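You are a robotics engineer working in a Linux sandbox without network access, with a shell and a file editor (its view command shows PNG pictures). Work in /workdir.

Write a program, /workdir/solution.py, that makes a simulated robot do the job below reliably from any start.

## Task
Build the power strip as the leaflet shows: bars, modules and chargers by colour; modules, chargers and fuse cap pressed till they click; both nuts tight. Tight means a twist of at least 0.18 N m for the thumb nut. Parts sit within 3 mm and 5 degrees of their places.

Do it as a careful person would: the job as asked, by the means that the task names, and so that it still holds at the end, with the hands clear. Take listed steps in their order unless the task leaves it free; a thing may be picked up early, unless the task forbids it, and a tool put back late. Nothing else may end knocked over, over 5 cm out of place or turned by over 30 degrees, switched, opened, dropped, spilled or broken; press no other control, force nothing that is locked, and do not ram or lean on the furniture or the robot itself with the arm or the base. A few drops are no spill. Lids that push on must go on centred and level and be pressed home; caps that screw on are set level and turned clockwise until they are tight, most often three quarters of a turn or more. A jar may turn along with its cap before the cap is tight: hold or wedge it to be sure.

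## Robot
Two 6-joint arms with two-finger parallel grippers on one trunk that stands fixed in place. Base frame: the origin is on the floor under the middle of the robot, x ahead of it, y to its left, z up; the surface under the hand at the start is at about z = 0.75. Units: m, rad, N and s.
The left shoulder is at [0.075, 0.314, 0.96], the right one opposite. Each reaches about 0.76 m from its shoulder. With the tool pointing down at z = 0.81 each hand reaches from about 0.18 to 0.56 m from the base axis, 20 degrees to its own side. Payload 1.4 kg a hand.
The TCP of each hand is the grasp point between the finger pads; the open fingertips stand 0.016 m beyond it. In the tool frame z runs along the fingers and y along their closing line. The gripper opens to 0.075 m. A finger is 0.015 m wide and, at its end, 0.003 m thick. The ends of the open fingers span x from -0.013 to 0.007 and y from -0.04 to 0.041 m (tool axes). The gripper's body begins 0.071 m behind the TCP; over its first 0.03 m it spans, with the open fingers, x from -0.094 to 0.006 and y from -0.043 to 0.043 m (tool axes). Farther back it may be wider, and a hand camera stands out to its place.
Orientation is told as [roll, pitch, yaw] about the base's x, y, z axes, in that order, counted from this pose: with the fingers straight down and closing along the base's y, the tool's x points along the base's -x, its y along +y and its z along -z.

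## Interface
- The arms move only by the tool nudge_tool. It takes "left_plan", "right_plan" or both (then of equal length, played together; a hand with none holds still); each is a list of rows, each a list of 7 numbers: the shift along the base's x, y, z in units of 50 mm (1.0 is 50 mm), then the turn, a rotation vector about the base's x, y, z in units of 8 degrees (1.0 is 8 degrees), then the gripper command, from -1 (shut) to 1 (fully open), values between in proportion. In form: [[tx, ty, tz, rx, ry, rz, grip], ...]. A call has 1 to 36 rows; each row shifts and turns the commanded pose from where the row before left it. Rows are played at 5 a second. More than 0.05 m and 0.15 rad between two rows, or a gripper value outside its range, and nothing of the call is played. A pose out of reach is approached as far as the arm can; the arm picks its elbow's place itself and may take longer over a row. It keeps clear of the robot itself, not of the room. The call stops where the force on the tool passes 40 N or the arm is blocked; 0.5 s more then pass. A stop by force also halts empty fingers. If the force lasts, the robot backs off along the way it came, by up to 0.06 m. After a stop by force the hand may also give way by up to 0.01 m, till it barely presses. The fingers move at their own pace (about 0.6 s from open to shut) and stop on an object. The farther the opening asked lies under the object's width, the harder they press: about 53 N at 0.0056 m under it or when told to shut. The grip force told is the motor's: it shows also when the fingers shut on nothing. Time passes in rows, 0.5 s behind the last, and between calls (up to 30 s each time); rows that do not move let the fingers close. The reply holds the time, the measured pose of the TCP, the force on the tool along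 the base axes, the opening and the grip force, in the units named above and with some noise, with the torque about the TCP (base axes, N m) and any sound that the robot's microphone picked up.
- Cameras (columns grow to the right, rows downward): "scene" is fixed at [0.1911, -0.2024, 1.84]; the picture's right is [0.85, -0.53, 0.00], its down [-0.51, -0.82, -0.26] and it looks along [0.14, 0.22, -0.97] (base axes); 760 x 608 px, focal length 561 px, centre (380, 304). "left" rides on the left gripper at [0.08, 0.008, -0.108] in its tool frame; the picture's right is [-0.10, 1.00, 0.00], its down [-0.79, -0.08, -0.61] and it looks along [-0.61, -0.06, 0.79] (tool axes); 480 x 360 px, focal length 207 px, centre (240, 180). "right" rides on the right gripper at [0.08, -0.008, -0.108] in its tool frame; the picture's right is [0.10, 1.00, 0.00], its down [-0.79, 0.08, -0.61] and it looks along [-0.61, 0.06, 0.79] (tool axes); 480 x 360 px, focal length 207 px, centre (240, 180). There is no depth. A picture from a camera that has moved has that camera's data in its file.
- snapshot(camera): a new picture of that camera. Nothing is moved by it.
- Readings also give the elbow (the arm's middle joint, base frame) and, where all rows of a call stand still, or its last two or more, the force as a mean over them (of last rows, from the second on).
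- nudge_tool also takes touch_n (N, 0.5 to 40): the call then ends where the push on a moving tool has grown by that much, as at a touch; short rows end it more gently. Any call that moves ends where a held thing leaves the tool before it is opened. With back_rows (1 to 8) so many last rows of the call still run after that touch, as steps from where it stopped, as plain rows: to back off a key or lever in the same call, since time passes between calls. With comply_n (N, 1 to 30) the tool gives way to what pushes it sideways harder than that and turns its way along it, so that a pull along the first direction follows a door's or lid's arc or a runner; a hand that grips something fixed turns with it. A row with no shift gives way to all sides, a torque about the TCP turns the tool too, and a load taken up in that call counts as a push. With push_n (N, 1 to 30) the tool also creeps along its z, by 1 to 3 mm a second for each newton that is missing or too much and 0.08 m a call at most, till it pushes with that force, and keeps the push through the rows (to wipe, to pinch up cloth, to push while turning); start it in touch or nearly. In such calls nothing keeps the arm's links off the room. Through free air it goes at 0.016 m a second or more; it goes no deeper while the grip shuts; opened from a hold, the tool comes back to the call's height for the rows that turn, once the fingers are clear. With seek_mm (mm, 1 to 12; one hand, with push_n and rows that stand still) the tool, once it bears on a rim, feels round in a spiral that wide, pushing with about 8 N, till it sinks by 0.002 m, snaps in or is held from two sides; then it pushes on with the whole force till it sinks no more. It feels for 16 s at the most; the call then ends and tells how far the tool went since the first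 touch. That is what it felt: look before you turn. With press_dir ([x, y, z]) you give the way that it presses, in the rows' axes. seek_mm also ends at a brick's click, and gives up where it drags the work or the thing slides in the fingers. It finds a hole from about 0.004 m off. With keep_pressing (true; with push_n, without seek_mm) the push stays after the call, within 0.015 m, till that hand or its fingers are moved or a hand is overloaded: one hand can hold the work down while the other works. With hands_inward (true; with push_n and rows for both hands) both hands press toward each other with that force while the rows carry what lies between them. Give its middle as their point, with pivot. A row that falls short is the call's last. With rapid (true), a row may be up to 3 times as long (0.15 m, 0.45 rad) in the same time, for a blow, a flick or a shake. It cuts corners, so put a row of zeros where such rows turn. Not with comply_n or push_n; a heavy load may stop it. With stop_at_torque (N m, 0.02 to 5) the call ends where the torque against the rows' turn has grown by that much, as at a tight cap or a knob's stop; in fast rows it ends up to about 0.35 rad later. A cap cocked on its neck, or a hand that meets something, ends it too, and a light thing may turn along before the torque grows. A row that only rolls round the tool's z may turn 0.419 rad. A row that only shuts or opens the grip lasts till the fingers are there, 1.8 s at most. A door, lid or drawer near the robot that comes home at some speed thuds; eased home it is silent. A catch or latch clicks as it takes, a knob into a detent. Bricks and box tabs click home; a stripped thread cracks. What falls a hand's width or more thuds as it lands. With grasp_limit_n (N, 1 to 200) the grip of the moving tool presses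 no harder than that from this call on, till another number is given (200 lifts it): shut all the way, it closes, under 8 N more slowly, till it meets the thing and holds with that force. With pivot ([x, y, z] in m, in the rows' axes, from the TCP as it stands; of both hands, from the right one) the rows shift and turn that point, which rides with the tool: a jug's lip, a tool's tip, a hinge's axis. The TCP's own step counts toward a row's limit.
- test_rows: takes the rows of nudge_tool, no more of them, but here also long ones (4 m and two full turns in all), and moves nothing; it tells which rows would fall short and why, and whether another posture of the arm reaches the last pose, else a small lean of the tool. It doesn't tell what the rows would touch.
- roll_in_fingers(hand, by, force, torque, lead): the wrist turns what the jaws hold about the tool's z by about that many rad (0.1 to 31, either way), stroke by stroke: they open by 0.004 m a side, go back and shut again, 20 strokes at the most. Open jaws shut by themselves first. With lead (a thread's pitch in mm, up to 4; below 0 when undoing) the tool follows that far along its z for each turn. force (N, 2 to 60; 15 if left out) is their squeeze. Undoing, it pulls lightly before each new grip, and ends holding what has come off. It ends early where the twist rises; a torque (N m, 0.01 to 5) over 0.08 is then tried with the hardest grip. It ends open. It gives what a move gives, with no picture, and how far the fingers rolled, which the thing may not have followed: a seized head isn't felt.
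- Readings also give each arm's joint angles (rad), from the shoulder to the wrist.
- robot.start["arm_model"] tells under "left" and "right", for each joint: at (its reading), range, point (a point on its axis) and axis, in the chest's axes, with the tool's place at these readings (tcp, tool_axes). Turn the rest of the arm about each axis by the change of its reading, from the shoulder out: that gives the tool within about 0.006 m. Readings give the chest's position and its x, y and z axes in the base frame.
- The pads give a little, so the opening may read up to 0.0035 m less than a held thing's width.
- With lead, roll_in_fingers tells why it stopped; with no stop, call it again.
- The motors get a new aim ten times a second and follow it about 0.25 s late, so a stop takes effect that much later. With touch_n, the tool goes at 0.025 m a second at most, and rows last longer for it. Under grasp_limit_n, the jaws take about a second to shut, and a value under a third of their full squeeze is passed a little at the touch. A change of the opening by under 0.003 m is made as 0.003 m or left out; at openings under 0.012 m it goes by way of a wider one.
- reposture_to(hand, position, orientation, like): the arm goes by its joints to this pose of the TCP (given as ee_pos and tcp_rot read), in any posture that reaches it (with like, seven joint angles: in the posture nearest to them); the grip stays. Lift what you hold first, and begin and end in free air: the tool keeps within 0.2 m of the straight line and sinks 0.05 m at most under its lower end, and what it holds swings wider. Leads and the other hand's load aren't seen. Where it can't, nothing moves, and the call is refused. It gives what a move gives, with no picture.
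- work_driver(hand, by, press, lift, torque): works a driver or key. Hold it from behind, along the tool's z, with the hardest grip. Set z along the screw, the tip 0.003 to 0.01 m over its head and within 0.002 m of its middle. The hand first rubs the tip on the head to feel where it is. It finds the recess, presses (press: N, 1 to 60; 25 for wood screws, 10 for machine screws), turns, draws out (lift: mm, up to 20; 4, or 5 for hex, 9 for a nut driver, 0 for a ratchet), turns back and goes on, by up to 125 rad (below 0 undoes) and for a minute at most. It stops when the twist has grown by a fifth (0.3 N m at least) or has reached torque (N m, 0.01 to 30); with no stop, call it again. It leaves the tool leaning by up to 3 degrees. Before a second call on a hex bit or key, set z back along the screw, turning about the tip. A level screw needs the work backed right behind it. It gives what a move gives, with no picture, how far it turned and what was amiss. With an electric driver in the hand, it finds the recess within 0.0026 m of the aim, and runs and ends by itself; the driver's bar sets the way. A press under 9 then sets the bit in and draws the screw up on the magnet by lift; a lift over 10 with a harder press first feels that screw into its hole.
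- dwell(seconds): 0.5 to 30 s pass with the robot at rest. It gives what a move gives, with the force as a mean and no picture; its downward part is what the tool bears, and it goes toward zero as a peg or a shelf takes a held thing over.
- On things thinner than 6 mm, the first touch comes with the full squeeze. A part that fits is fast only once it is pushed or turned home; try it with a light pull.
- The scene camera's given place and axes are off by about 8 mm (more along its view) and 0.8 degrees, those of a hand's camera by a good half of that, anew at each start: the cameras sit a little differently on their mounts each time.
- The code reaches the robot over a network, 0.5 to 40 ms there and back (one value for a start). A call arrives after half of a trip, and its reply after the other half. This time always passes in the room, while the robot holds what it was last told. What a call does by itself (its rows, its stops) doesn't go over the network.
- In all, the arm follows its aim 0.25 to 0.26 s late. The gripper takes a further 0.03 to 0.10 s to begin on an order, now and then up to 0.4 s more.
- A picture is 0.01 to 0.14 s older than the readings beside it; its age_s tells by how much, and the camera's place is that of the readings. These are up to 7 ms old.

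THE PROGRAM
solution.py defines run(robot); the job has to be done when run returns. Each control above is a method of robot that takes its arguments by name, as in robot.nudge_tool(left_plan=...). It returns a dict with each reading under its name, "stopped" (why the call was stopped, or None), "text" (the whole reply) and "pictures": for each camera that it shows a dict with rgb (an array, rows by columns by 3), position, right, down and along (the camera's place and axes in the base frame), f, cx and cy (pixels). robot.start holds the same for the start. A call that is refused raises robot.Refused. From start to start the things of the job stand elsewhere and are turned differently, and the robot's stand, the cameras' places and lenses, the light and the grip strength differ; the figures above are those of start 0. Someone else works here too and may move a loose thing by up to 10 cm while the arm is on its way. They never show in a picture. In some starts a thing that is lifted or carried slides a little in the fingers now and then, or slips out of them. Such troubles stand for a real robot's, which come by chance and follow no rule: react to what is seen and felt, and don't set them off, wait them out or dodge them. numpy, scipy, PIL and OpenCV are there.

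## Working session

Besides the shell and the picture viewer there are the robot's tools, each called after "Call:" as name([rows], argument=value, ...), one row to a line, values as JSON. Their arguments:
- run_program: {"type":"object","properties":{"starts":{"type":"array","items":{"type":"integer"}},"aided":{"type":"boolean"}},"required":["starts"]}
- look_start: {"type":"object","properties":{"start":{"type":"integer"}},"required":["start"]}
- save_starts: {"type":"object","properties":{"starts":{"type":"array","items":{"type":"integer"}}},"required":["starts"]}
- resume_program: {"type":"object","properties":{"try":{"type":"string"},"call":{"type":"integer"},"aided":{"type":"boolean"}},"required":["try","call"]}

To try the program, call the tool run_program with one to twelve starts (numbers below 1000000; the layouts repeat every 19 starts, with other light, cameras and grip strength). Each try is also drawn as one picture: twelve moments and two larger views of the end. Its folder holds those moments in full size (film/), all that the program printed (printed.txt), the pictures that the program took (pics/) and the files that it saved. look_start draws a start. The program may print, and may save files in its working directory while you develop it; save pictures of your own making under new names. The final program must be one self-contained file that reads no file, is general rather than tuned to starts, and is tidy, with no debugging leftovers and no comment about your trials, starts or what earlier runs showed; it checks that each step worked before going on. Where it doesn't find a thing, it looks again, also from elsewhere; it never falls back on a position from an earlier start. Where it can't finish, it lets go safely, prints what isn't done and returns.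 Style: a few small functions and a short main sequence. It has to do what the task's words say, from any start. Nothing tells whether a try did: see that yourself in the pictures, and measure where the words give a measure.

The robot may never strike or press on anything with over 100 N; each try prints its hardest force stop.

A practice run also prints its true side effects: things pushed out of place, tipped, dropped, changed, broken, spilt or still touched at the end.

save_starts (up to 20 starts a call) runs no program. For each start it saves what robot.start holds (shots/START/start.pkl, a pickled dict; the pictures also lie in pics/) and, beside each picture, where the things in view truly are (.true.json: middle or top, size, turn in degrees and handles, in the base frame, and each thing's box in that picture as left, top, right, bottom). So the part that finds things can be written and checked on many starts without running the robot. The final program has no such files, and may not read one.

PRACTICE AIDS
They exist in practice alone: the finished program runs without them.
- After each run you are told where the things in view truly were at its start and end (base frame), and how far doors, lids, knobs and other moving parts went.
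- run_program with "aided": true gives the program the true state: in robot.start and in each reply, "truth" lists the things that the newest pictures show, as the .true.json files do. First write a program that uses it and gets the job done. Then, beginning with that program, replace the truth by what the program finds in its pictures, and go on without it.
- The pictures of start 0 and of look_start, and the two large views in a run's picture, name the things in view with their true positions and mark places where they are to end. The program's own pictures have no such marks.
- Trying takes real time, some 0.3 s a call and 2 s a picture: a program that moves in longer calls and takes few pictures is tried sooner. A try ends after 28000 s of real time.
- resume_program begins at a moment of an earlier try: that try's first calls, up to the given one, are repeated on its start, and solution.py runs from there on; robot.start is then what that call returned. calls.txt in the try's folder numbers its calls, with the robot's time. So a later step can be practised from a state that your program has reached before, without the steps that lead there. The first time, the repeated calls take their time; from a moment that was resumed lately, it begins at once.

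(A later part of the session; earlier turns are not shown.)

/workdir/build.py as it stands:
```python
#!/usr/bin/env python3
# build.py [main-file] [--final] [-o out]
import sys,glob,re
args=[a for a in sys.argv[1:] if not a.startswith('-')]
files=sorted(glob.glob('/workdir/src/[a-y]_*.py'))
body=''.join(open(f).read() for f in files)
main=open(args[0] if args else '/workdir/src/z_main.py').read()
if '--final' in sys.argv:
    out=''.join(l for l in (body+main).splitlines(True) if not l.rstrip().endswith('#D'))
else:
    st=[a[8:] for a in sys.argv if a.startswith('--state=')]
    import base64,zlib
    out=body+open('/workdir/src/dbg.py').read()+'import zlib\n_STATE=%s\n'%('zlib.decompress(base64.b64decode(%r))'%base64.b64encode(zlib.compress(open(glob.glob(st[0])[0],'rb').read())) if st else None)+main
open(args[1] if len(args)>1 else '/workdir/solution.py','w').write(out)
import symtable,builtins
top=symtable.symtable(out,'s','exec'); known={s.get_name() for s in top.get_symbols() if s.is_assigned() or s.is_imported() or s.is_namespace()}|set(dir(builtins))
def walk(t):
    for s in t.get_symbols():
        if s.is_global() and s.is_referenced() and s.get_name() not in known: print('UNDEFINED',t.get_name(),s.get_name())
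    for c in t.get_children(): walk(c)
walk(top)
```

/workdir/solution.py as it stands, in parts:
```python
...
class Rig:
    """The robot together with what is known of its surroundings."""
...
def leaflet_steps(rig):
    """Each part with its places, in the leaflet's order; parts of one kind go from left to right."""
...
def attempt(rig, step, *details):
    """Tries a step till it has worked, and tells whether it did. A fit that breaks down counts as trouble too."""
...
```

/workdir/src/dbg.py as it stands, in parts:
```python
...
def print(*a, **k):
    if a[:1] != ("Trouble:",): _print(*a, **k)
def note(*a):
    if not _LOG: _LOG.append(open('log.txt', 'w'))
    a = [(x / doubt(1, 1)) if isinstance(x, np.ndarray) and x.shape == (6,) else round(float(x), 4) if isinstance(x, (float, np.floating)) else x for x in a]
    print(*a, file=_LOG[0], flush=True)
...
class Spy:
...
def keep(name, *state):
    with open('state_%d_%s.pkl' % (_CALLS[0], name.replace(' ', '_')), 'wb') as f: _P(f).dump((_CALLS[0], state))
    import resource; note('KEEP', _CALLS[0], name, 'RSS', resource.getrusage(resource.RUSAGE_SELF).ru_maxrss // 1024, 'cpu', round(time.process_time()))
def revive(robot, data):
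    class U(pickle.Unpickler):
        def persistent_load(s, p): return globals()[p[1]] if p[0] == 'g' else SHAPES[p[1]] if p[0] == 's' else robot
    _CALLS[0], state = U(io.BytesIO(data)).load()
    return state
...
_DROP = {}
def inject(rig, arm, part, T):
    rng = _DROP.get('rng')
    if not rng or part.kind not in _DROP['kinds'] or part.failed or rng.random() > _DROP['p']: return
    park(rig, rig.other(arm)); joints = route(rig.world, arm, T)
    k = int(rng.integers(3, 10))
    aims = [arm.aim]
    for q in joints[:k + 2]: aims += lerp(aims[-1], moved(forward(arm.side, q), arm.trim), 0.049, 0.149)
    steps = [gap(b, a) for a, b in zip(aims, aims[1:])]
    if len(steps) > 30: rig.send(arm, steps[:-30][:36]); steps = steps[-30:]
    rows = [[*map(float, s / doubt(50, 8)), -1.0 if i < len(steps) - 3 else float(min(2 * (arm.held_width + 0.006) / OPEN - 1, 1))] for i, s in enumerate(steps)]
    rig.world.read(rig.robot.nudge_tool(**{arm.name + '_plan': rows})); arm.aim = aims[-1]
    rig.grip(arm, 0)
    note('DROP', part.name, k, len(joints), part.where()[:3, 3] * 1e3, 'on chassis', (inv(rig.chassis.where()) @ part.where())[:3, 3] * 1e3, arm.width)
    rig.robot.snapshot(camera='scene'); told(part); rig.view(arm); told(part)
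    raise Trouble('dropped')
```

```bash
cd /workdir && export OMP_NUM_THREADS=1 && cat > exp/m_drop4.py <<'EOF'
def run(robot):
    robot = Spy(robot)
    try:
        if _STATE: rig, = revive(robot, _STATE)
        else:
            rig = Rig(robot); assert attempt(rig, take_stock); rig.steps = [s for s in leaflet_steps(rig) if s[0].kind not in ('nut', 'fuse', 'cap')]; keep('stock', rig)
            rng = np.random.default_rng(int(robot.start['pictures']['scene']['rgb'].sum()))
            _DROP.update(rng=rng, p=0.9, kinds=('module', 'block', 'plate', 'charger') + ('deck',) * (rng.random() < 0.4))
        bad = 0
        while rig.steps and bad < 3:
            if not attempt(rig, install_next, rig.steps):
                part = rig.steps.pop(0)[0]; bad += 1 + 3 * (part.kind in ('deck', 'plate'))
                print('FAILED', part.name); note('FAILED', part.name); attempt(rig, withdraw)
        attempt(rig, withdraw)
    except Exception as e:
        import traceback; note(traceback.format_exc()); print('EXC', repr(e)[:200])
    __import__('sys').stdout.flush(); __import__('sys').tracebacklimit = 0; raise SystemError('experiment')
EOF
sed -i 's/k = int(rng.integers(3, 10))/k = int(rng.integers(2, 10))/' src/dbg.py; python3 build.py exp/m_drop4.py solution.py; rm -rf runs/068*/pics; df -h . | tail -1
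```

```text
/dev/vda        252G   28G   54G  35% /
```

Call:
run_program(starts=[38,39,40,42,45,46,48,50,52,55], aided=true)

```text
start 38: the program crashed; ended at 1874 s after 1179 calls; force stops 0; side effects: none; picture: runs/070_start38/film.png
truly, at the start (base frame, m): strip chassis middle [0.388, 0.122, 0.784], turned -87.0 degrees; brown bus bar middle [0.576, 0.296, 0.759], turned -89.0 degrees; green bus bar middle [0.529, 0.314, 0.761], turned -87.0 degrees; blue bus bar middle [0.463, 0.31, 0.761], turned -87.0 degrees; module deck middle [0.517, -0.082, 0.766], turned -87.0 degrees; face plate middle [0.284, 0.111, 0.764], turned -86.0 degrees; end block middle [0.284, -0.13, 0.76], turned -94.0 degrees; end block middle [0.309, -0.353, 0.76], turned -137.0 degrees; cartridge fuse middle [0.398, 0.457, 0.769], turned -87.0 degrees; fuse module middle [0.312, 0.491, 0.766], turned -101.0 degrees; lamp module middle [0.322, 0.386, 0.765], turned -96.0 degrees; white socket module middle [0.217, 0.502, 0.764], turned 0.0 degrees; red socket module middle [0.403, 0.379, 0.764], turned -71.0 degrees; blue socket module middle [0.247, 0.415, 0.764], turned 38.0 degrees; usb module middle [0.317, 0.575, 0.764], turned 4.0 degrees; thumb nut middle [0.26, -0.281, 0.758], turned 48.0 degrees
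truly, at the end (base frame, m): strip chassis middle [0.388, 0.122, 0.784], turned -87.0 degrees; module deck middle [0.388, 0.122, 0.782], turned -87.0 degrees; face plate middle [0.388, 0.122, 0.805], turned -87.0 degrees; end block middle [0.379, 0.293, 0.793], turned -87.0 degrees; end block middle [0.395, -0.05, 0.793], turned -87.0 degrees; fuse module middle [0.381, 0.247, 0.799], turned -87.0 degrees; lamp module middle [0.384, 0.197, 0.799], turned 93.0 degrees; white socket module middle [0.387, 0.147, 0.797], turned -87.0 degrees; red socket module middle [0.389, 0.097, 0.797], turned 93.0 degrees; blue socket module middle [0.392, 0.048, 0.797], turned -87.0 degrees; usb module middle [0.394, -0.002, 0.797], turned -87.0 degrees; thumb nut middle [0.26, -0.281, 0.758], turned 48.0 degrees; thumb nut middle [0.289, -0.228, 0.758], turned -80.0 degrees; fuse cap middle [0.408, 0.608, 0.762], turned -97.0 degrees; white test charger middle [0.386, 0.148, 0.825], turned -88.0 degrees; red test charger middle [0.389, 0.098, 0.825], turned 91.0 degrees
SystemError: experiment

start 39: the program crashed; ended at 1859 s after 1264 calls; force stops 0; side effects: none; picture: runs/070_start39/film.png
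truly, at the start (base frame, m): strip chassis middle [0.538, -0.029, 0.784], turned -87.0 degrees; brown bus bar middle [0.646, 0.162, 0.761], turned -87.0 degrees; green bus bar middle [0.679, 0.164, 0.761], turned -87.0 degrees; blue bus bar middle [0.613, 0.16, 0.761], turned -87.0 degrees; module deck middle [0.669, -0.192, 0.766], turned -91.0 degrees; face plate middle [0.398, -0.034, 0.764], turned -84.0 degrees; end block middle [0.415, -0.278, 0.76], turned 153.0 degrees; end block middle [0.659, -0.435, 0.76], turned -161.0 degrees; cartridge fuse middle [0.548, 0.307, 0.769], turned -87.0 degrees; fuse module middle [0.436, 0.306, 0.766], turned -79.0 degrees; lamp module middle [0.477, 0.236, 0.765], turned -167.0 degrees; white socket module middle [0.453, 0.374, 0.764], turned -83.0 degrees; red socket module middle [0.546, 0.254, 0.764], turned -78.0 degrees; blue socket module middle [0.385, 0.213, 0.764], turned -64.0 degrees; usb module middle [0.531, 0.388, 0.764], turned -131.0 degrees; thumb nut middle [0.573, -0.317, 0.758], turned -107.0 degrees
truly, at the end (base frame, m): strip chassis middle [0.538, -0.029, 0.784], turned -87.0 degrees; brown bus bar middle [0.519, -0.031, 0.767], turned -87.0 degrees; module deck middle [0.538, -0.029, 0.782], turned -87.0 degrees; face plate middle [0.538, -0.03, 0.805], turned -87.0 degrees; end block middle [0.529, 0.143, 0.793], turned 93.0 degrees; end block middle [0.546, -0.201, 0.793], turned -87.0 degrees; fuse module middle [0.531, 0.095, 0.799], turned -87.0 degrees; lamp module middle [0.534, 0.045, 0.799], turned -87.0 degrees; white socket module middle [0.536, -0.005, 0.797], turned -87.0 degrees; red socket module middle [0.539, -0.054, 0.797], turned -87.0 degrees; blue socket module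 middle [0.542, -0.104, 0.797], turned -87.0 degrees; usb module middle [0.544, -0.154, 0.797], turned -87.0 degrees; thumb nut middle [0.573, -0.317, 0.758], turned -107.0 degrees; thumb nut middle [0.462, -0.516, 0.758], turned -116.0 degrees; fuse cap middle [0.713, 0.409, 0.762], turned -153.0 degrees; white test charger middle [0.536, -0.005, 0.825], turned -87.0 degrees
SystemError: experiment

start 40: the program crashed; ended at 2166 s after 1368 calls; force stops 0; side effects: none; picture: runs/070_start40/film.png
truly, at the start (base frame, m): strip chassis middle [0.388, -0.029, 0.784], turned -87.0 degrees; brown bus bar middle [0.496, 0.162, 0.761], turned -87.0 degrees; green bus bar middle [0.529, 0.164, 0.761], turned -87.0 degrees; blue bus bar middle [0.463, 0.16, 0.761], turned -87.0 degrees; module deck middle [0.541, -0.195, 0.766], turned -94.0 degrees; face plate middle [0.253, -0.08, 0.764], turned -82.0 degrees; end block middle [0.358, -0.256, 0.761], turned -93.0 degrees; end block middle [0.331, -0.453, 0.76], turned 4.0 degrees; fuse module middle [0.246, 0.267, 0.766], turned -74.0 degrees; lamp module middle [0.314, 0.272, 0.765], turned -81.0 degrees; white socket module middle [0.227, 0.366, 0.764], turned 22.0 degrees; red socket module middle [0.399, 0.227, 0.764], turned -87.0 degrees; blue socket module middle [0.248, 0.178, 0.764], turned 59.0 degrees; usb module middle [0.414, 0.467, 0.764], turned 73.0 degrees; thumb nut middle [0.296, -0.369, 0.758], turned -33.0 degrees; thumb nut middle [0.438, -0.291, 0.758], turned -173.0 degrees
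truly, at the end (base frame, m): strip chassis middle [0.388, -0.028, 0.784], turned -87.0 degrees; module deck middle [0.388, -0.029, 0.782], turned -87.0 degrees; face plate middle [0.335, -0.06, 0.766], turned -87.0 degrees; end block middle [0.379, 0.144, 0.793], turned 105.0 degrees; end block middle [0.398, -0.2, 0.793], turned 95.0 degrees; fuse module middle [0.382, 0.096, 0.799], turned -87.0 degrees; lamp module middle [0.384, 0.046, 0.799], turned -87.0 degrees; white socket module middle [0.387, -0.004, 0.797], turned 93.0 degrees; red socket module middle [0.39, -0.054, 0.797], turned -87.0 degrees; blue socket module middle [0.392, -0.104, 0.797], turned 93.0 degrees; usb module middle [0.395, -0.154, 0.797], turned -87.0 degrees; thumb nut middle [0.296, -0.369, 0.758], turned -33.0 degrees; thumb nut middle [0.457, -0.31, 0.758], turned -148.0 degrees; fuse cap middle [0.571, 0.257, 0.762], turned 107.0 degrees; white test charger middle [0.492, -0.507, 0.761], turned -33.0 degrees; red test charger middle [0.367, -0.309, 0.784], turned -90.0 degrees
FAILED face plate
SystemError: experiment

start 42: the program crashed; ended at 2123 s after 1273 calls; force stops 0; side effects: none; picture: runs/070_start42/film.png
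truly, at the start (base frame, m): strip chassis middle [0.384, 0.123, 0.784], turned -88.0 degrees; brown bus bar middle [0.496, 0.312, 0.761], turned -87.0 degrees; green bus bar middle [0.529, 0.314, 0.761], turned -87.0 degrees; blue bus bar middle [0.463, 0.31, 0.761], turned -87.0 degrees; module deck middle [0.56, -0.044, 0.766], turned -86.0 degrees; face plate middle [0.276, 0.113, 0.764], turned -84.0 degrees; end block middle [0.258, -0.125, 0.76], turned 9.0 degrees; end block middle [0.323, -0.195, 0.76], turned -4.0 degrees; cartridge fuse middle [0.398, 0.457, 0.769], turned -87.0 degrees; fuse module middle [0.318, 0.441, 0.766], turned -169.0 degrees; lamp module middle [0.325, 0.373, 0.765], turned -92.0 degrees; white socket module middle [0.219, 0.55, 0.764], turned 151.0 degrees; red socket module middle [0.399, 0.367, 0.764], turned -81.0 degrees; blue socket module middle [0.246, 0.394, 0.764], turned -170.0 degrees; usb module middle [0.471, 0.631, 0.764], turned -97.0 degrees; thumb nut middle [0.436, -0.174, 0.758], turned -150.0 degrees
truly, at the end (base frame, m): strip chassis middle [0.384, 0.123, 0.784], turned -88.0 degrees; module deck middle [0.383, 0.122, 0.782], turned -88.0 degrees; face plate middle [0.383, 0.122, 0.805], turned -88.0 degrees; fuse module middle [0.378, 0.247, 0.799], turned -88.0 degrees; lamp module middle [0.38, 0.197, 0.799], turned -88.0 degrees; white socket module middle [0.382, 0.147, 0.797], turned -87.0 degrees; red socket module middle [0.384, 0.097, 0.797], turned -88.0 degrees; blue socket module middle [0.386, 0.047, 0.797], turned -88.0 degrees; usb module middle [0.388, -0.003, 0.797], turned 92.0 degrees; thumb nut middle [0.436, -0.174, 0.758], turned -150.0 degrees; thumb nut middle [0.278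, -0.321, 0.758], turned 65.0 degrees; white test charger middle [0.382, 0.147, 0.825], turned 93.0 degrees; red test charger middle [0.384, 0.097, 0.825], turned 91.0 degrees; blue test charger middle [0.386, 0.046, 0.826], turned -87.0 degrees
SystemError: experiment

start 45: the program crashed; ended at 2824 s after 1592 calls; force stops 0; side effects: none; picture: runs/070_start45/film.png
truly, at the start (base frame, m): strip chassis middle [0.329, 0.059, 0.784], turned 95.0 degrees; brown bus bar middle [0.446, 0.262, 0.761], turned -87.0 degrees; green bus bar middle [0.508, 0.271, 0.751], turned -84.0 degrees; blue bus bar middle [0.413, 0.26, 0.761], turned -87.0 degrees; module deck middle [0.468, -0.128, 0.766], turned -90.0 degrees; face plate middle [0.205, 0.063, 0.764], turned -84.0 degrees; end block middle [0.411, -0.397, 0.76], turned 22.0 degrees; end block middle [0.33, -0.439, 0.76], turned -177.0 degrees; cartridge fuse middle [0.348, 0.407, 0.769], turned -87.0 degrees; fuse module middle [0.279, 0.428, 0.766], turned -88.0 degrees; lamp module middle [0.287, 0.339, 0.765], turned -89.0 degrees; white socket module middle [0.184, 0.451, 0.764], turned -32.0 degrees; red socket module middle [0.35, 0.302, 0.764], turned 4.0 degrees; blue socket module middle [0.189, 0.339, 0.764], turned -72.0 degrees; usb module middle [0.416, 0.461, 0.764], turned -100.0 degrees; thumb nut middle [0.381, -0.219, 0.758], turned -110.0 degrees
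truly, at the end (base frame, m): strip chassis middle [0.329, 0.059, 0.784], turned 95.0 degrees; blue bus bar middle [0.31, 0.058, 0.767], turned -85.0 degrees; module deck middle [0.329, 0.06, 0.782], turned 95.0 degrees; face plate middle [0.329, 0.06, 0.805], turned -85.0 degrees; end block middle [0.315, 0.231, 0.793], turned 95.0 degrees; end block middle [0.343, -0.112, 0.793], turned -85.0 degrees; cartridge fuse middle [0.348, 0.407, 0.769], turned -87.0 degrees; fuse module middle [0.34, -0.065, 0.799], turned -85.0 degrees; lamp module middle [0.336, -0.015, 0.799], turned -85.0 degrees; white socket module middle [0.331, 0.035, 0.797], turned -85.0 degrees; red socket module middle [0.327, 0.085, 0.797], turned -85.0 degrees; blue socket module middle [0.323, 0.134, 0.797], turned -85.0 degrees; usb module middle [0.319, 0.184, 0.797], turned -85.0 degrees; thumb nut middle [0.38, -0.233, 0.758], turned -117.0 degrees; thumb nut middle [0.203, -0.232, 0.758], turned -19.0 degrees; fuse cap middle [0.277, 0.525, 0.762], turned 22.0 degrees
FAILED blue charger
SystemError: experiment

start 46: the program crashed; ended at 1877 s after 1191 calls; force stops 0; side effects: none; picture: runs/070_start46/film.png
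truly, at the start (base frame, m): strip chassis middle [0.427, -0.088, 0.784], turned -88.0 degrees; brown bus bar middle [0.546, 0.112, 0.761], turned -87.0 degrees; green bus bar middle [0.579, 0.114, 0.761], turned -87.0 degrees; blue bus bar middle [0.513, 0.11, 0.761], turned -87.0 degrees; module deck middle [0.567, -0.282, 0.766], turned -87.0 degrees; face plate middle [0.33, -0.116, 0.764], turned -87.0 degrees; end block middle [0.341, -0.373, 0.76], turned -89.0 degrees; end block middle [0.342, -0.489, 0.76], turned 102.0 degrees; fuse module middle [0.464, 0.335, 0.766], turned -10.0 degrees; lamp module middle [0.371, 0.169, 0.765], turned -89.0 degrees; white socket module middle [0.312, 0.247, 0.764], turned -11.0 degrees; red socket module middle [0.436, 0.19, 0.764], turned -90.0 degrees; blue socket module middle [0.308, 0.12, 0.764], turned -93.0 degrees; usb module middle [0.263, 0.359, 0.764], turned -96.0 degrees; thumb nut middle [0.659, -0.349, 0.758], turned -83.0 degrees; thumb nut middle [0.499, -0.553, 0.758], turned -93.0 degrees
truly, at the end (base frame, m): strip chassis middle [0.427, -0.088, 0.784], turned -88.0 degrees; brown bus bar middle [0.409, -0.09, 0.767], turned -88.0 degrees; module deck middle [0.428, -0.087, 0.782], turned -88.0 degrees; face plate middle [0.428, -0.087, 0.805], turned 92.0 degrees; end block middle [0.422, 0.084, 0.793], turned 92.0 degrees; end block middle [0.432, -0.259, 0.793], turned -88.0 degrees; fuse module middle [0.424, 0.038, 0.799], turned -88.0 degrees; lamp module middle [0.426, -0.012, 0.799], turned -88.0 degrees; white socket module middle [0.427, -0.062, 0.797], turned -88.0 degrees; red socket module middle [0.429, -0.112, 0.797], turned -88.0 degrees; blue socket module middle [0.43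, -0.162, 0.797], turned -88.0 degrees; usb module middle [0.432, -0.212, 0.797], turned -89.0 degrees; thumb nut middle [0.659, -0.349, 0.758], turned -83.0 degrees; thumb nut middle [0.499, -0.553, 0.758], turned -93.0 degrees; fuse cap middle [0.431, 0.396, 0.762], turned 56.0 degrees; white test charger middle [0.427, -0.063, 0.825], turned -88.0 degrees
SystemError: experiment

start 48: the program crashed; ended at 2836 s after 1925 calls; force stops 0; side effects: none; picture: runs/070_start48/film.png
truly, at the start (base frame, m): strip chassis middle [0.488, 0.121, 0.784], turned -87.0 degrees; brown bus bar middle [0.596, 0.312, 0.761], turned -87.0 degrees; green bus bar middle [0.678, 0.267, 0.759], turned -99.0 degrees; blue bus bar middle [0.563, 0.31, 0.761], turned -87.0 degrees; module deck middle [0.622, -0.085, 0.766], turned -90.0 degrees; face plate middle [0.372, 0.109, 0.764], turned -86.0 degrees; end block middle [0.389, -0.133, 0.76], turned -92.0 degrees; end block middle [0.39, -0.351, 0.76], turned -104.0 degrees; fuse module middle [0.435, 0.49, 0.766], turned -44.0 degrees; lamp module middle [0.412, 0.399, 0.765], turned -67.0 degrees; white socket module middle [0.337, 0.458, 0.764], turned -25.0 degrees; red socket module middle [0.51, 0.398, 0.764], turned 1.0 degrees; blue socket module middle [0.341, 0.384, 0.764], turned -90.0 degrees; usb module middle [0.331, 0.593, 0.764], turned -124.0 degrees; thumb nut middle [0.463, -0.107, 0.758], turned -19.0 degrees; thumb nut middle [0.337, -0.23, 0.758], turned -62.0 degrees
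truly, at the end (base frame, m): strip chassis middle [0.488, 0.122, 0.784], turned -87.0 degrees; module deck middle [0.488, 0.122, 0.782], turned -87.0 degrees; face plate middle [0.488, 0.122, 0.805], turned 93.0 degrees; end block middle [0.479, 0.294, 0.793], turned 93.0 degrees; end block middle [0.496, -0.05, 0.793], turned 93.0 degrees; cartridge fuse middle [0.498, 0.457, 0.769], turned -87.0 degrees; fuse module middle [0.482, 0.247, 0.799], turned -87.0 degrees; lamp module middle [0.484, 0.197, 0.799], turned 93.0 degrees; white socket module middle [0.486, 0.147, 0.798], turned -87.0 degrees; red socket module middle [0.489, 0.097, 0.797], turned -87.0 degrees; blue socket module middle [0.492, 0.047, 0.797], turned 92.0 degrees; usb module middle [0.494, -0.003, 0.797], turned 93.0 degrees; thumb nut middle [0.463, -0.107, 0.758], turned -21.0 degrees; thumb nut middle [0.337, -0.23, 0.758], turned -62.0 degrees; fuse cap middle [0.532, 0.619, 0.762], turned -100.0 degrees; white test charger middle [0.491, 0.113, 0.822], turned -108.0 degrees
FAILED red charger
FAILED white charger
SystemError: experiment

start 50: the program crashed; ended at 2751 s after 2015 calls; force stops 0; side effects: none; picture: runs/070_start50/film.png
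truly, at the start (base frame, m): strip chassis middle [0.382, -0.025, 0.784], turned -86.0 degrees; brown bus bar middle [0.496, 0.162, 0.761], turned -87.0 degrees; green bus bar middle [0.55, 0.168, 0.759], turned -88.0 degrees; blue bus bar middle [0.463, 0.16, 0.761], turned -87.0 degrees; module deck middle [0.531, -0.27, 0.766], turned -79.0 degrees; face plate middle [0.256, -0.039, 0.764], turned -82.0 degrees; end block middle [0.295, -0.273, 0.76], turned 69.0 degrees; end block middle [0.411, -0.512, 0.76], turned 125.0 degrees; cartridge fuse middle [0.398, 0.307, 0.769], turned -87.0 degrees; fuse module middle [0.345, 0.313, 0.766], turned -94.0 degrees; lamp module middle [0.323, 0.231, 0.765], turned -92.0 degrees; white socket module middle [0.23, 0.32, 0.764], turned -83.0 degrees; red socket module middle [0.403, 0.227, 0.764], turned -88.0 degrees; blue socket module middle [0.25, 0.221, 0.764], turned 6.0 degrees; usb module middle [0.285, 0.41, 0.764], turned 9.0 degrees; thumb nut middle [0.299, -0.335, 0.758], turned -26.0 degrees
truly, at the end (base frame, m): strip chassis middle [0.389, -0.081, 0.784], turned -101.0 degrees; brown bus bar middle [0.369, -0.079, 0.767], turned -101.0 degrees; module deck middle [0.389, -0.081, 0.782], turned -101.0 degrees; face plate middle [0.364, -0.242, 0.807], turned 83.0 degrees; end block middle [0.422, 0.087, 0.793], turned 80.0 degrees; end block middle [0.355, -0.25, 0.793], turned -108.0 degrees; fuse module middle [0.414, 0.041, 0.799], turned -101.0 degrees; lamp module middle [0.404, -0.008, 0.799], turned 79.0 degrees; white socket module middle [0.467, -0.013, 0.771], turned 141.0 degrees; red socket module middle [0.438, -0.185, 0.772], turned 25.0 degrees; blue socket module middle [0.375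, -0.155, 0.797], turned 79.0 degrees; usb module middle [0.456, -0.232, 0.765], turned -88.0 degrees; thumb nut middle [0.299, -0.335, 0.758], turned -26.0 degrees; thumb nut middle [0.384, -0.527, 0.758], turned 15.0 degrees; white test charger middle [0.484, 0.008, 0.769], turned -39.0 degrees; red test charger middle [0.463, -0.173, 0.768], turned -131.0 degrees
SystemError: experiment

start 52: the program crashed; ended at 2027 s after 1296 calls; force stops 0; side effects: none; picture: runs/070_start52/film.png
truly, at the start (base frame, m): strip chassis middle [0.438, -0.079, 0.784], turned -87.0 degrees; brown bus bar middle [0.546, 0.112, 0.761], turned -87.0 degrees; green bus bar middle [0.6, 0.087, 0.76], turned -95.0 degrees; blue bus bar middle [0.513, 0.11, 0.761], turned -87.0 degrees; module deck middle [0.582, -0.284, 0.766], turned -89.0 degrees; face plate middle [0.309, -0.129, 0.764], turned -86.0 degrees; end block middle [0.333, -0.42, 0.76], turned -42.0 degrees; end block middle [0.325, -0.551, 0.76], turned 32.0 degrees; fuse module middle [0.306, 0.227, 0.766], turned -67.0 degrees; lamp module middle [0.385, 0.21, 0.765], turned -106.0 degrees; white socket module middle [0.292, 0.324, 0.764], turned 56.0 degrees; red socket module middle [0.452, 0.178, 0.764], turned 2.0 degrees; blue socket module middle [0.299, 0.116, 0.764], turned -112.0 degrees; usb module middle [0.419, 0.343, 0.764], turned -43.0 degrees; thumb nut middle [0.516, -0.558, 0.758], turned -10.0 degrees; thumb nut middle [0.426, -0.547, 0.758], turned -3.0 degrees
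truly, at the end (base frame, m): strip chassis middle [0.438, -0.079, 0.784], turned -87.0 degrees; brown bus bar middle [0.419, -0.08, 0.767], turned -87.0 degrees; module deck middle [0.437, -0.079, 0.782], turned -87.0 degrees; face plate middle [0.437, -0.078, 0.805], turned -87.0 degrees; end block middle [0.428, 0.092, 0.793], turned 93.0 degrees; end block middle [0.446, -0.25, 0.793], turned 91.0 degrees; fuse module middle [0.431, 0.046, 0.799], turned 93.0 degrees; lamp module middle [0.433, -0.004, 0.799], turned 93.0 degrees; white socket module middle [0.436, -0.054, 0.797], turned -87.0 degrees; red socket module middle [0.438, -0.104, 0.797], turned -87.0 degrees; blue socket module middle [0.441, -0.154, 0.797], turned -87.0 degrees; usb module middle [0.444, -0.204, 0.797], turned 93.0 degrees; thumb nut middle [0.516, -0.558, 0.758], turned -10.0 degrees; thumb nut middle [0.426, -0.547, 0.758], turned -3.0 degrees; fuse cap middle [0.252, 0.42, 0.762], turned 5.0 degrees; white test charger middle [0.436, -0.054, 0.825], turned 94.0 degrees
SystemError: experiment

start 55: the program crashed; ended at 2487 s after 1478 calls; force stops 0; side effects: none; picture: runs/070_start55/film.png
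truly, at the start (base frame, m): strip chassis middle [0.388, -0.079, 0.784], turned -87.0 degrees; brown bus bar middle [0.496, 0.112, 0.761], turned -87.0 degrees; green bus bar middle [0.559, 0.079, 0.759], turned -94.0 degrees; blue bus bar middle [0.463, 0.11, 0.761], turned -87.0 degrees; module deck middle [0.516, -0.287, 0.766], turned -87.0 degrees; face plate middle [0.249, -0.086, 0.764], turned -84.0 degrees; end block middle [0.28, -0.406, 0.76], turned 104.0 degrees; end block middle [0.276, -0.544, 0.76], turned -1.0 degrees; cartridge fuse middle [0.398, 0.257, 0.769], turned -87.0 degrees; fuse module middle [0.44, 0.312, 0.766], turned 102.0 degrees; lamp module middle [0.328, 0.182, 0.765], turned -77.0 degrees; white socket module middle [0.224, 0.311, 0.764], turned 91.0 degrees; red socket module middle [0.395, 0.176, 0.764], turned -84.0 degrees; blue socket module middle [0.253, 0.187, 0.764], turned -97.0 degrees; usb module middle [0.25, 0.382, 0.764], turned 140.0 degrees; thumb nut middle [0.72, -0.216, 0.758], turned 177.0 degrees
truly, at the end (base frame, m): strip chassis middle [0.388, -0.079, 0.784], turned -87.0 degrees; brown bus bar middle [0.369, -0.079, 0.767], turned -87.0 degrees; module deck middle [0.388, -0.078, 0.782], turned -87.0 degrees; face plate middle [0.388, -0.079, 0.805], turned -87.0 degrees; end block middle [0.379, 0.094, 0.793], turned -86.0 degrees; end block middle [0.396, -0.25, 0.793], turned 93.0 degrees; fuse module middle [0.381, 0.047, 0.799], turned 93.0 degrees; lamp module middle [0.384, -0.003, 0.799], turned -87.0 degrees; white socket module middle [0.386, -0.053, 0.797], turned 93.0 degrees; red socket module middle [0.389, -0.103, 0.797], turned 93.0 degrees; blue socket module middle [0.392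, -0.153, 0.797], turned -87.0 degrees; usb module middle [0.394, -0.203, 0.797], turned 93.0 degrees; thumb nut middle [0.72, -0.216, 0.758], turned 177.0 degrees; thumb nut middle [0.453, -0.557, 0.758], turned 150.0 degrees; fuse cap middle [0.338, 0.282, 0.762], turned -137.0 degrees; white test charger middle [0.386, -0.054, 0.825], turned -87.0 degrees
SystemError: experiment
```

```bash
cd /workdir && cp final_066.py solution.py && cmp final_066.py solution.py && wc -l solution.py && ls runs | tail -15 && grep -E "^DROP|TROUBLE|FAILED|PLACED|PRESSED" runs/070_start50/log.txt | cut -c1-220
```

```text
2099 solution.py
069_start27
069_start28
069_start30
069_start33
069_start35
070_start38
070_start39
070_start40
070_start42
070_start45
070_start46
070_start48
070_start50
070_start52
070_start55
PRESSED False 5 [ 1.2  0.   0.5 -0.7 -0.2  0. ]
PLACED brown bar True [ 1.2  0.   0.7 -0.4 -0.   0. ]
PRESSED False 5 [-0.3 -0.4  0.6 -0.1 -0.   0. ]
PLACED green bar True [-0.4 -0.5  0.4 -0.1 -0.1  0.1]
PRESSED False 5 [-0.8  0.3 -0.2  0.2 -0.3  0. ]
PLACED blue bar True [-0.6  0.2 -0.5  0.3 -0.5  0. ]
PRESSED False 4 [-1.7  0.5  1.3  0.2 -0.2 -0. ]
PLACED deck True [-1.2  0.7  0.6 -0.2 -0.3  0.1]
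PRESSED True 22 [-0.4 -0.4  0.8 -0.   0.  -0.1]
PLACED black module True [-1.1  0.2 -0.  -1.1 -0.1 -0.5]
DROP grey module 3 22 [353.5 193.8 803.2] on chassis [-221.5  -17.5   53.3] 0.0
TROUBLE grey module: dropped 
PRESSED True 22 [-0.4  0.1  0.8 -0.4  0.  -0. ]
PLACED grey module True [-1.4  0.8 -0.4 -0.3 -0.1  0.7]
DROP white module 6 24 [404.5 220.4 816.1] on chassis [-245.    35.4   66.1] 0.0
TROUBLE white module: dropped 
PRESSED True 22 [-0.2 -1.2  0.  -0.5  0.  -0.3]
PLACED white module True [-1.   0.3 -0.9 -0.2 -0.4 -0.2]
DROP red module 8 24 [430.5 111.  831.7] on chassis [-133.3   54.6   81.8] 0.0
TROUBLE red module: dropped 
PRESSED True 22 [ 0.4 -0.6  0.  -0.1  0.1 -0.2]
PLACED red module True [-1.3 -0.1  0.1 -0.4  0.7 -0. ]
DROP blue module 7 39 [385.  163.  837.2] on chassis [-189.3   12.4   87.3] 0.0
TROUBLE blue module: dropped 
PRESSED True 22 [ 1.3 -2.3  1.5 -1.2  0.7 -0.1]
PLACED blue module True [-0.5 -1.2  1.1 -0.6  0.2  0.4]
DROP green module 3 37 [435.  180.3 804.4] on chassis [-203.2   64.3   54.5] 0.0
TROUBLE green module: dropped 
PRESSED True 22 [ 0.6 -0.4  0.2 -0.1  0.7 -0.2]
PLACED green module True [-0.2 -0.2 -0.1 -0.3  0.4 -1. ]
DROP end block 8 47 [ 374.  -212.7  838.6] on chassis [185.3 -20.7  88.7] 0.0
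TROUBLE end block: dropped 
PRESSED False 4 [-0.3 -0.7  0.6  0.3  0.2  0.4]
PLACED end block True [-0.5 -0.4  0.8  0.1 -0.2  0.5]
DROP end block 3 25 [ 420.1 -446.2  794. ] on chassis [422.1  12.6  44. ] 0.0
TROUBLE end block: dropped 
PRESSED False 4 [-0.2 -0.5  1.   0.1  0.1  0. ]
PLACED end block True [-0.5 -0.8  0.7 -0.3  0.9 -0.5]
DROP face plate 6 16 [325.8 -38.7 852.8] on chassis [ 10.9 -57.8 102.9] 0.0
TROUBLE face plate: dropped 
PRESSED False 6 [-0.3 -0.4  0.6  0.  -0.   0. ]
PLACED face plate True [-0.7 -0.3  0.9 -0.2  0.1  0.1]
DROP white charger 5 34 [ 335.1 -372.8  843.8] on chassis [344.9 -68.6  93.9] 0.0
TROUBLE white charger: dropped 
PRESSED True 22 [ 3.9  1.  -3.1 -0.3 -0.5 -0.8]
PLACED white charger True [ 2.8  0.1 -2.8 -1.2 -0.5 -2.2]
DROP red charger 6 18 [ 401.  -211.2  852.9] on chassis [187.5   6.2 102.9] 0.0
TROUBLE red charger: dropped 
TROUBLE red charger: it is not held as it should be 
PRESSED True 22 [ 3.   1.5 -0.9  0.5 -0.8 -0.3]
PLACED red charger True [ 1.4 -1.1  0.4  0.3 -0.3  1. ]
DROP blue charger 4 19 [ 397.9 -301.5  819.7] on chassis [277.7  -2.8  69.8] 0.0
TROUBLE blue charger: dropped 
PRESSED False 34 [-1.4 -3.1  4.4 -0.4  1.   0. ]
PRESSED False 34 [ 1.  -3.   1.7 -1.6  0.2 -0.6]
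PRESSED False 34 [ 0.5 -2.1  2.8 -0.9  0.1 -0.3]
TROUBLE blue charger: it does not go in 
PRESSED False 34 [ 0.3  0.6  5.8 -0.7 -1.  -0.6]
PRESSED False 34 [ 0.3  0.6  5.3  0.3  0.1 -0. ]
PRESSED False 34 [ 0.2  1.1  5.2  0.4  0.  -0.4]
PRESSED False 34 [ 1.6  1.5  5.   0.6  0.1 -0.6]
TROUBLE blue charger: it does not go in 
PRESSED False 34 [ 0.1  1.   5.8  0.3 -0.  -0.4]
PRESSED False 34 [-0.   0.2  5.8  0.3  0.2 -0.4]
PRESSED False 34 [ 0.2  0.5  5.7  0.9 -0.3 -0.4]
PRESSED False 34 [ 1.2  2.4  4.8  0.8  0.2 -0.8]
PRESSED False 34 [-0.1  1.2  4.9  0.6  0.3 -0.2]
PRESSED False 34 [ 0.4  1.4  4.7  0.7  0.2 -0.7]
TROUBLE blue charger: it does not go in 
TROUBLE blue charger: it is not where it was 
TROUBLE blue charger: it does not go in 
TROUBLE blue charger: it is not where it was 
PRESSED True 22 [ 0.   0.9  3.8  0.2  0.7 -0.2]
PLACED blue charger True [-0.  -0.4  3.7  0.2  1.8 -1.9]
```

```bash
cd /workdir && cat src/y_job.py && cat src/z_final.py
```

```text
# ---------------------------------------------------------------- the job

ATTEMPTS = 8


def leaflet_steps(rig):
    """Each part with its places, in the leaflet's order; parts of one kind go from left to right."""
    leftward, steps = np.sign(rig.chassis.where()[1, 0]), []
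    for kind in FITS:
        parts = sorted([part for part in rig.kit if part.kind == kind], key=lambda part: -part.where()[1, 3] * (kind != "bar"))
        ends = (leftward, -leftward) if kind in ("block", "nut") else repeat(0)
        steps += sorted(zip(parts, map(seats, parts, ends)), key=lambda step: -leftward * step[1][0][0, 3])
    return steps


def install(rig, part, places):
    """Does what is still to be done for one part: find it, fetch it, fit it and, if it is a nut, tighten it."""
    if part not in rig.world.parts:
        find_again(rig, part)
    if part.stuck > 1:
        part.stuck = 1
        drag(rig, part)
    if not (part.fitted and size(offset(rig, part, part.seat)[:2]) < 5 * MM):
        if part.parent not in rig.arms:
            part.seat = fetch(rig, part, places)
        fit(rig, part.parent, part, part.seat)
    if part.kind == "nut":
        tighten(rig, part)


def install_next(rig, steps):
    """Does the next step. A part that no hand could take waits till the others of its kind are out of its way."""
    steps.sort(key=lambda step: (list(FITS).index(step[0].kind), step[0].stuck > 0))
    part, places = steps[0]
    part.failed or note("===== install", part.name)  #D
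    try:
        install(rig, part, places)
    except Trouble as trouble:
        part.failed.append(part.taken)
        raise Trouble(f"{part.name}: {trouble}")
    steps.pop(0)
    keep(part.name, rig)  #D


def attempt(rig, step, *details):
    """Tries a step till it has worked, and tells whether it did. A fit that breaks down counts as trouble too."""
    for _ in range(ATTEMPTS):
        try:
            free_hands(rig)
            step(rig, *details)
            return True
        except (Trouble, ValueError) as trouble:
            print("Trouble:", trouble)
            note("TROUBLE", trouble, isinstance(trouble, ValueError) and __import__("traceback").format_exc() or ""); keep("trouble", rig)  #D
    return False


def withdraw(rig):
    free_hands(rig, for_good=True)
    for arm in sorted(rig.arms, key=lambda arm: -arm.where()[2, 3]):
        park(rig, arm)


def run(robot):
    rig = Rig(robot)
    steps = leaflet_steps(rig) if attempt(rig, take_stock) else []
    if steps and all(attempt(rig, install_next, steps) for _ in range(len(steps))):
        print("The power strip is built.")
    else:
        print("Not done:", ", ".join(part.name for part, _ in steps) or "the whole power strip")
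    if not attempt(rig, withdraw):
        print("Not done: the hands are not clear")
```

```bash
cd /workdir && ls runs/070_start50 | head -60; ls runs/070_start50/film
```

```text
calls.txt
film
film.png
log.txt
pics
printed.txt
shots.pkl
solution.py
state_1021_over_white_charger.pkl
state_1046_white_charger.pkl
state_1060_trouble.pkl
state_1086_trouble.pkl
state_1105_over_red_charger.pkl
state_110_over_green_bar.pkl
state_1196_red_charger.pkl
state_1213_trouble.pkl
state_1259_over_blue_charger.pkl
state_1404_trouble.pkl
state_1428_over_blue_charger.pkl
state_147_green_bar.pkl
state_1575_trouble.pkl
state_1599_over_blue_charger.pkl
state_161_over_blue_bar.pkl
state_1775_trouble.pkl
state_1788_trouble.pkl
state_1813_over_blue_charger.pkl
state_1937_trouble.pkl
state_1949_trouble.pkl
state_195_blue_bar.pkl
state_1988_over_blue_charger.pkl
state_2013_blue_charger.pkl
state_210_over_deck.pkl
state_246_deck.pkl
state_260_over_black_module.pkl
state_285_black_module.pkl
state_301_trouble.pkl
state_330_over_grey_module.pkl
state_352_grey_module.pkl
state_386_trouble.pkl
state_415_over_white_module.pkl
state_440_white_module.pkl
state_456_trouble.pkl
state_48_stock.pkl
state_510_over_red_module.pkl
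state_538_red_module.pkl
state_571_trouble.pkl
state_60_over_brown_bar.pkl
state_626_over_blue_module.pkl
state_648_blue_module.pkl
state_683_trouble.pkl
state_712_over_green_module.pkl
state_731_green_module.pkl
state_748_trouble.pkl
state_776_over_end_block.pkl
state_807_end_block.pkl
state_823_trouble.pkl
state_850_over_end_block.pkl
state_878_end_block.pkl
state_895_trouble.pkl
state_920_over_face_plate.pkl
00_0s.png
01_57s.png
02_189s.png
03_296s.png
04_497s.png
05_746s.png
06_1100s.png
07_1283s.png
08_1553s.png
09_1802s.png
10_2463s.png
11_2751s.png
```

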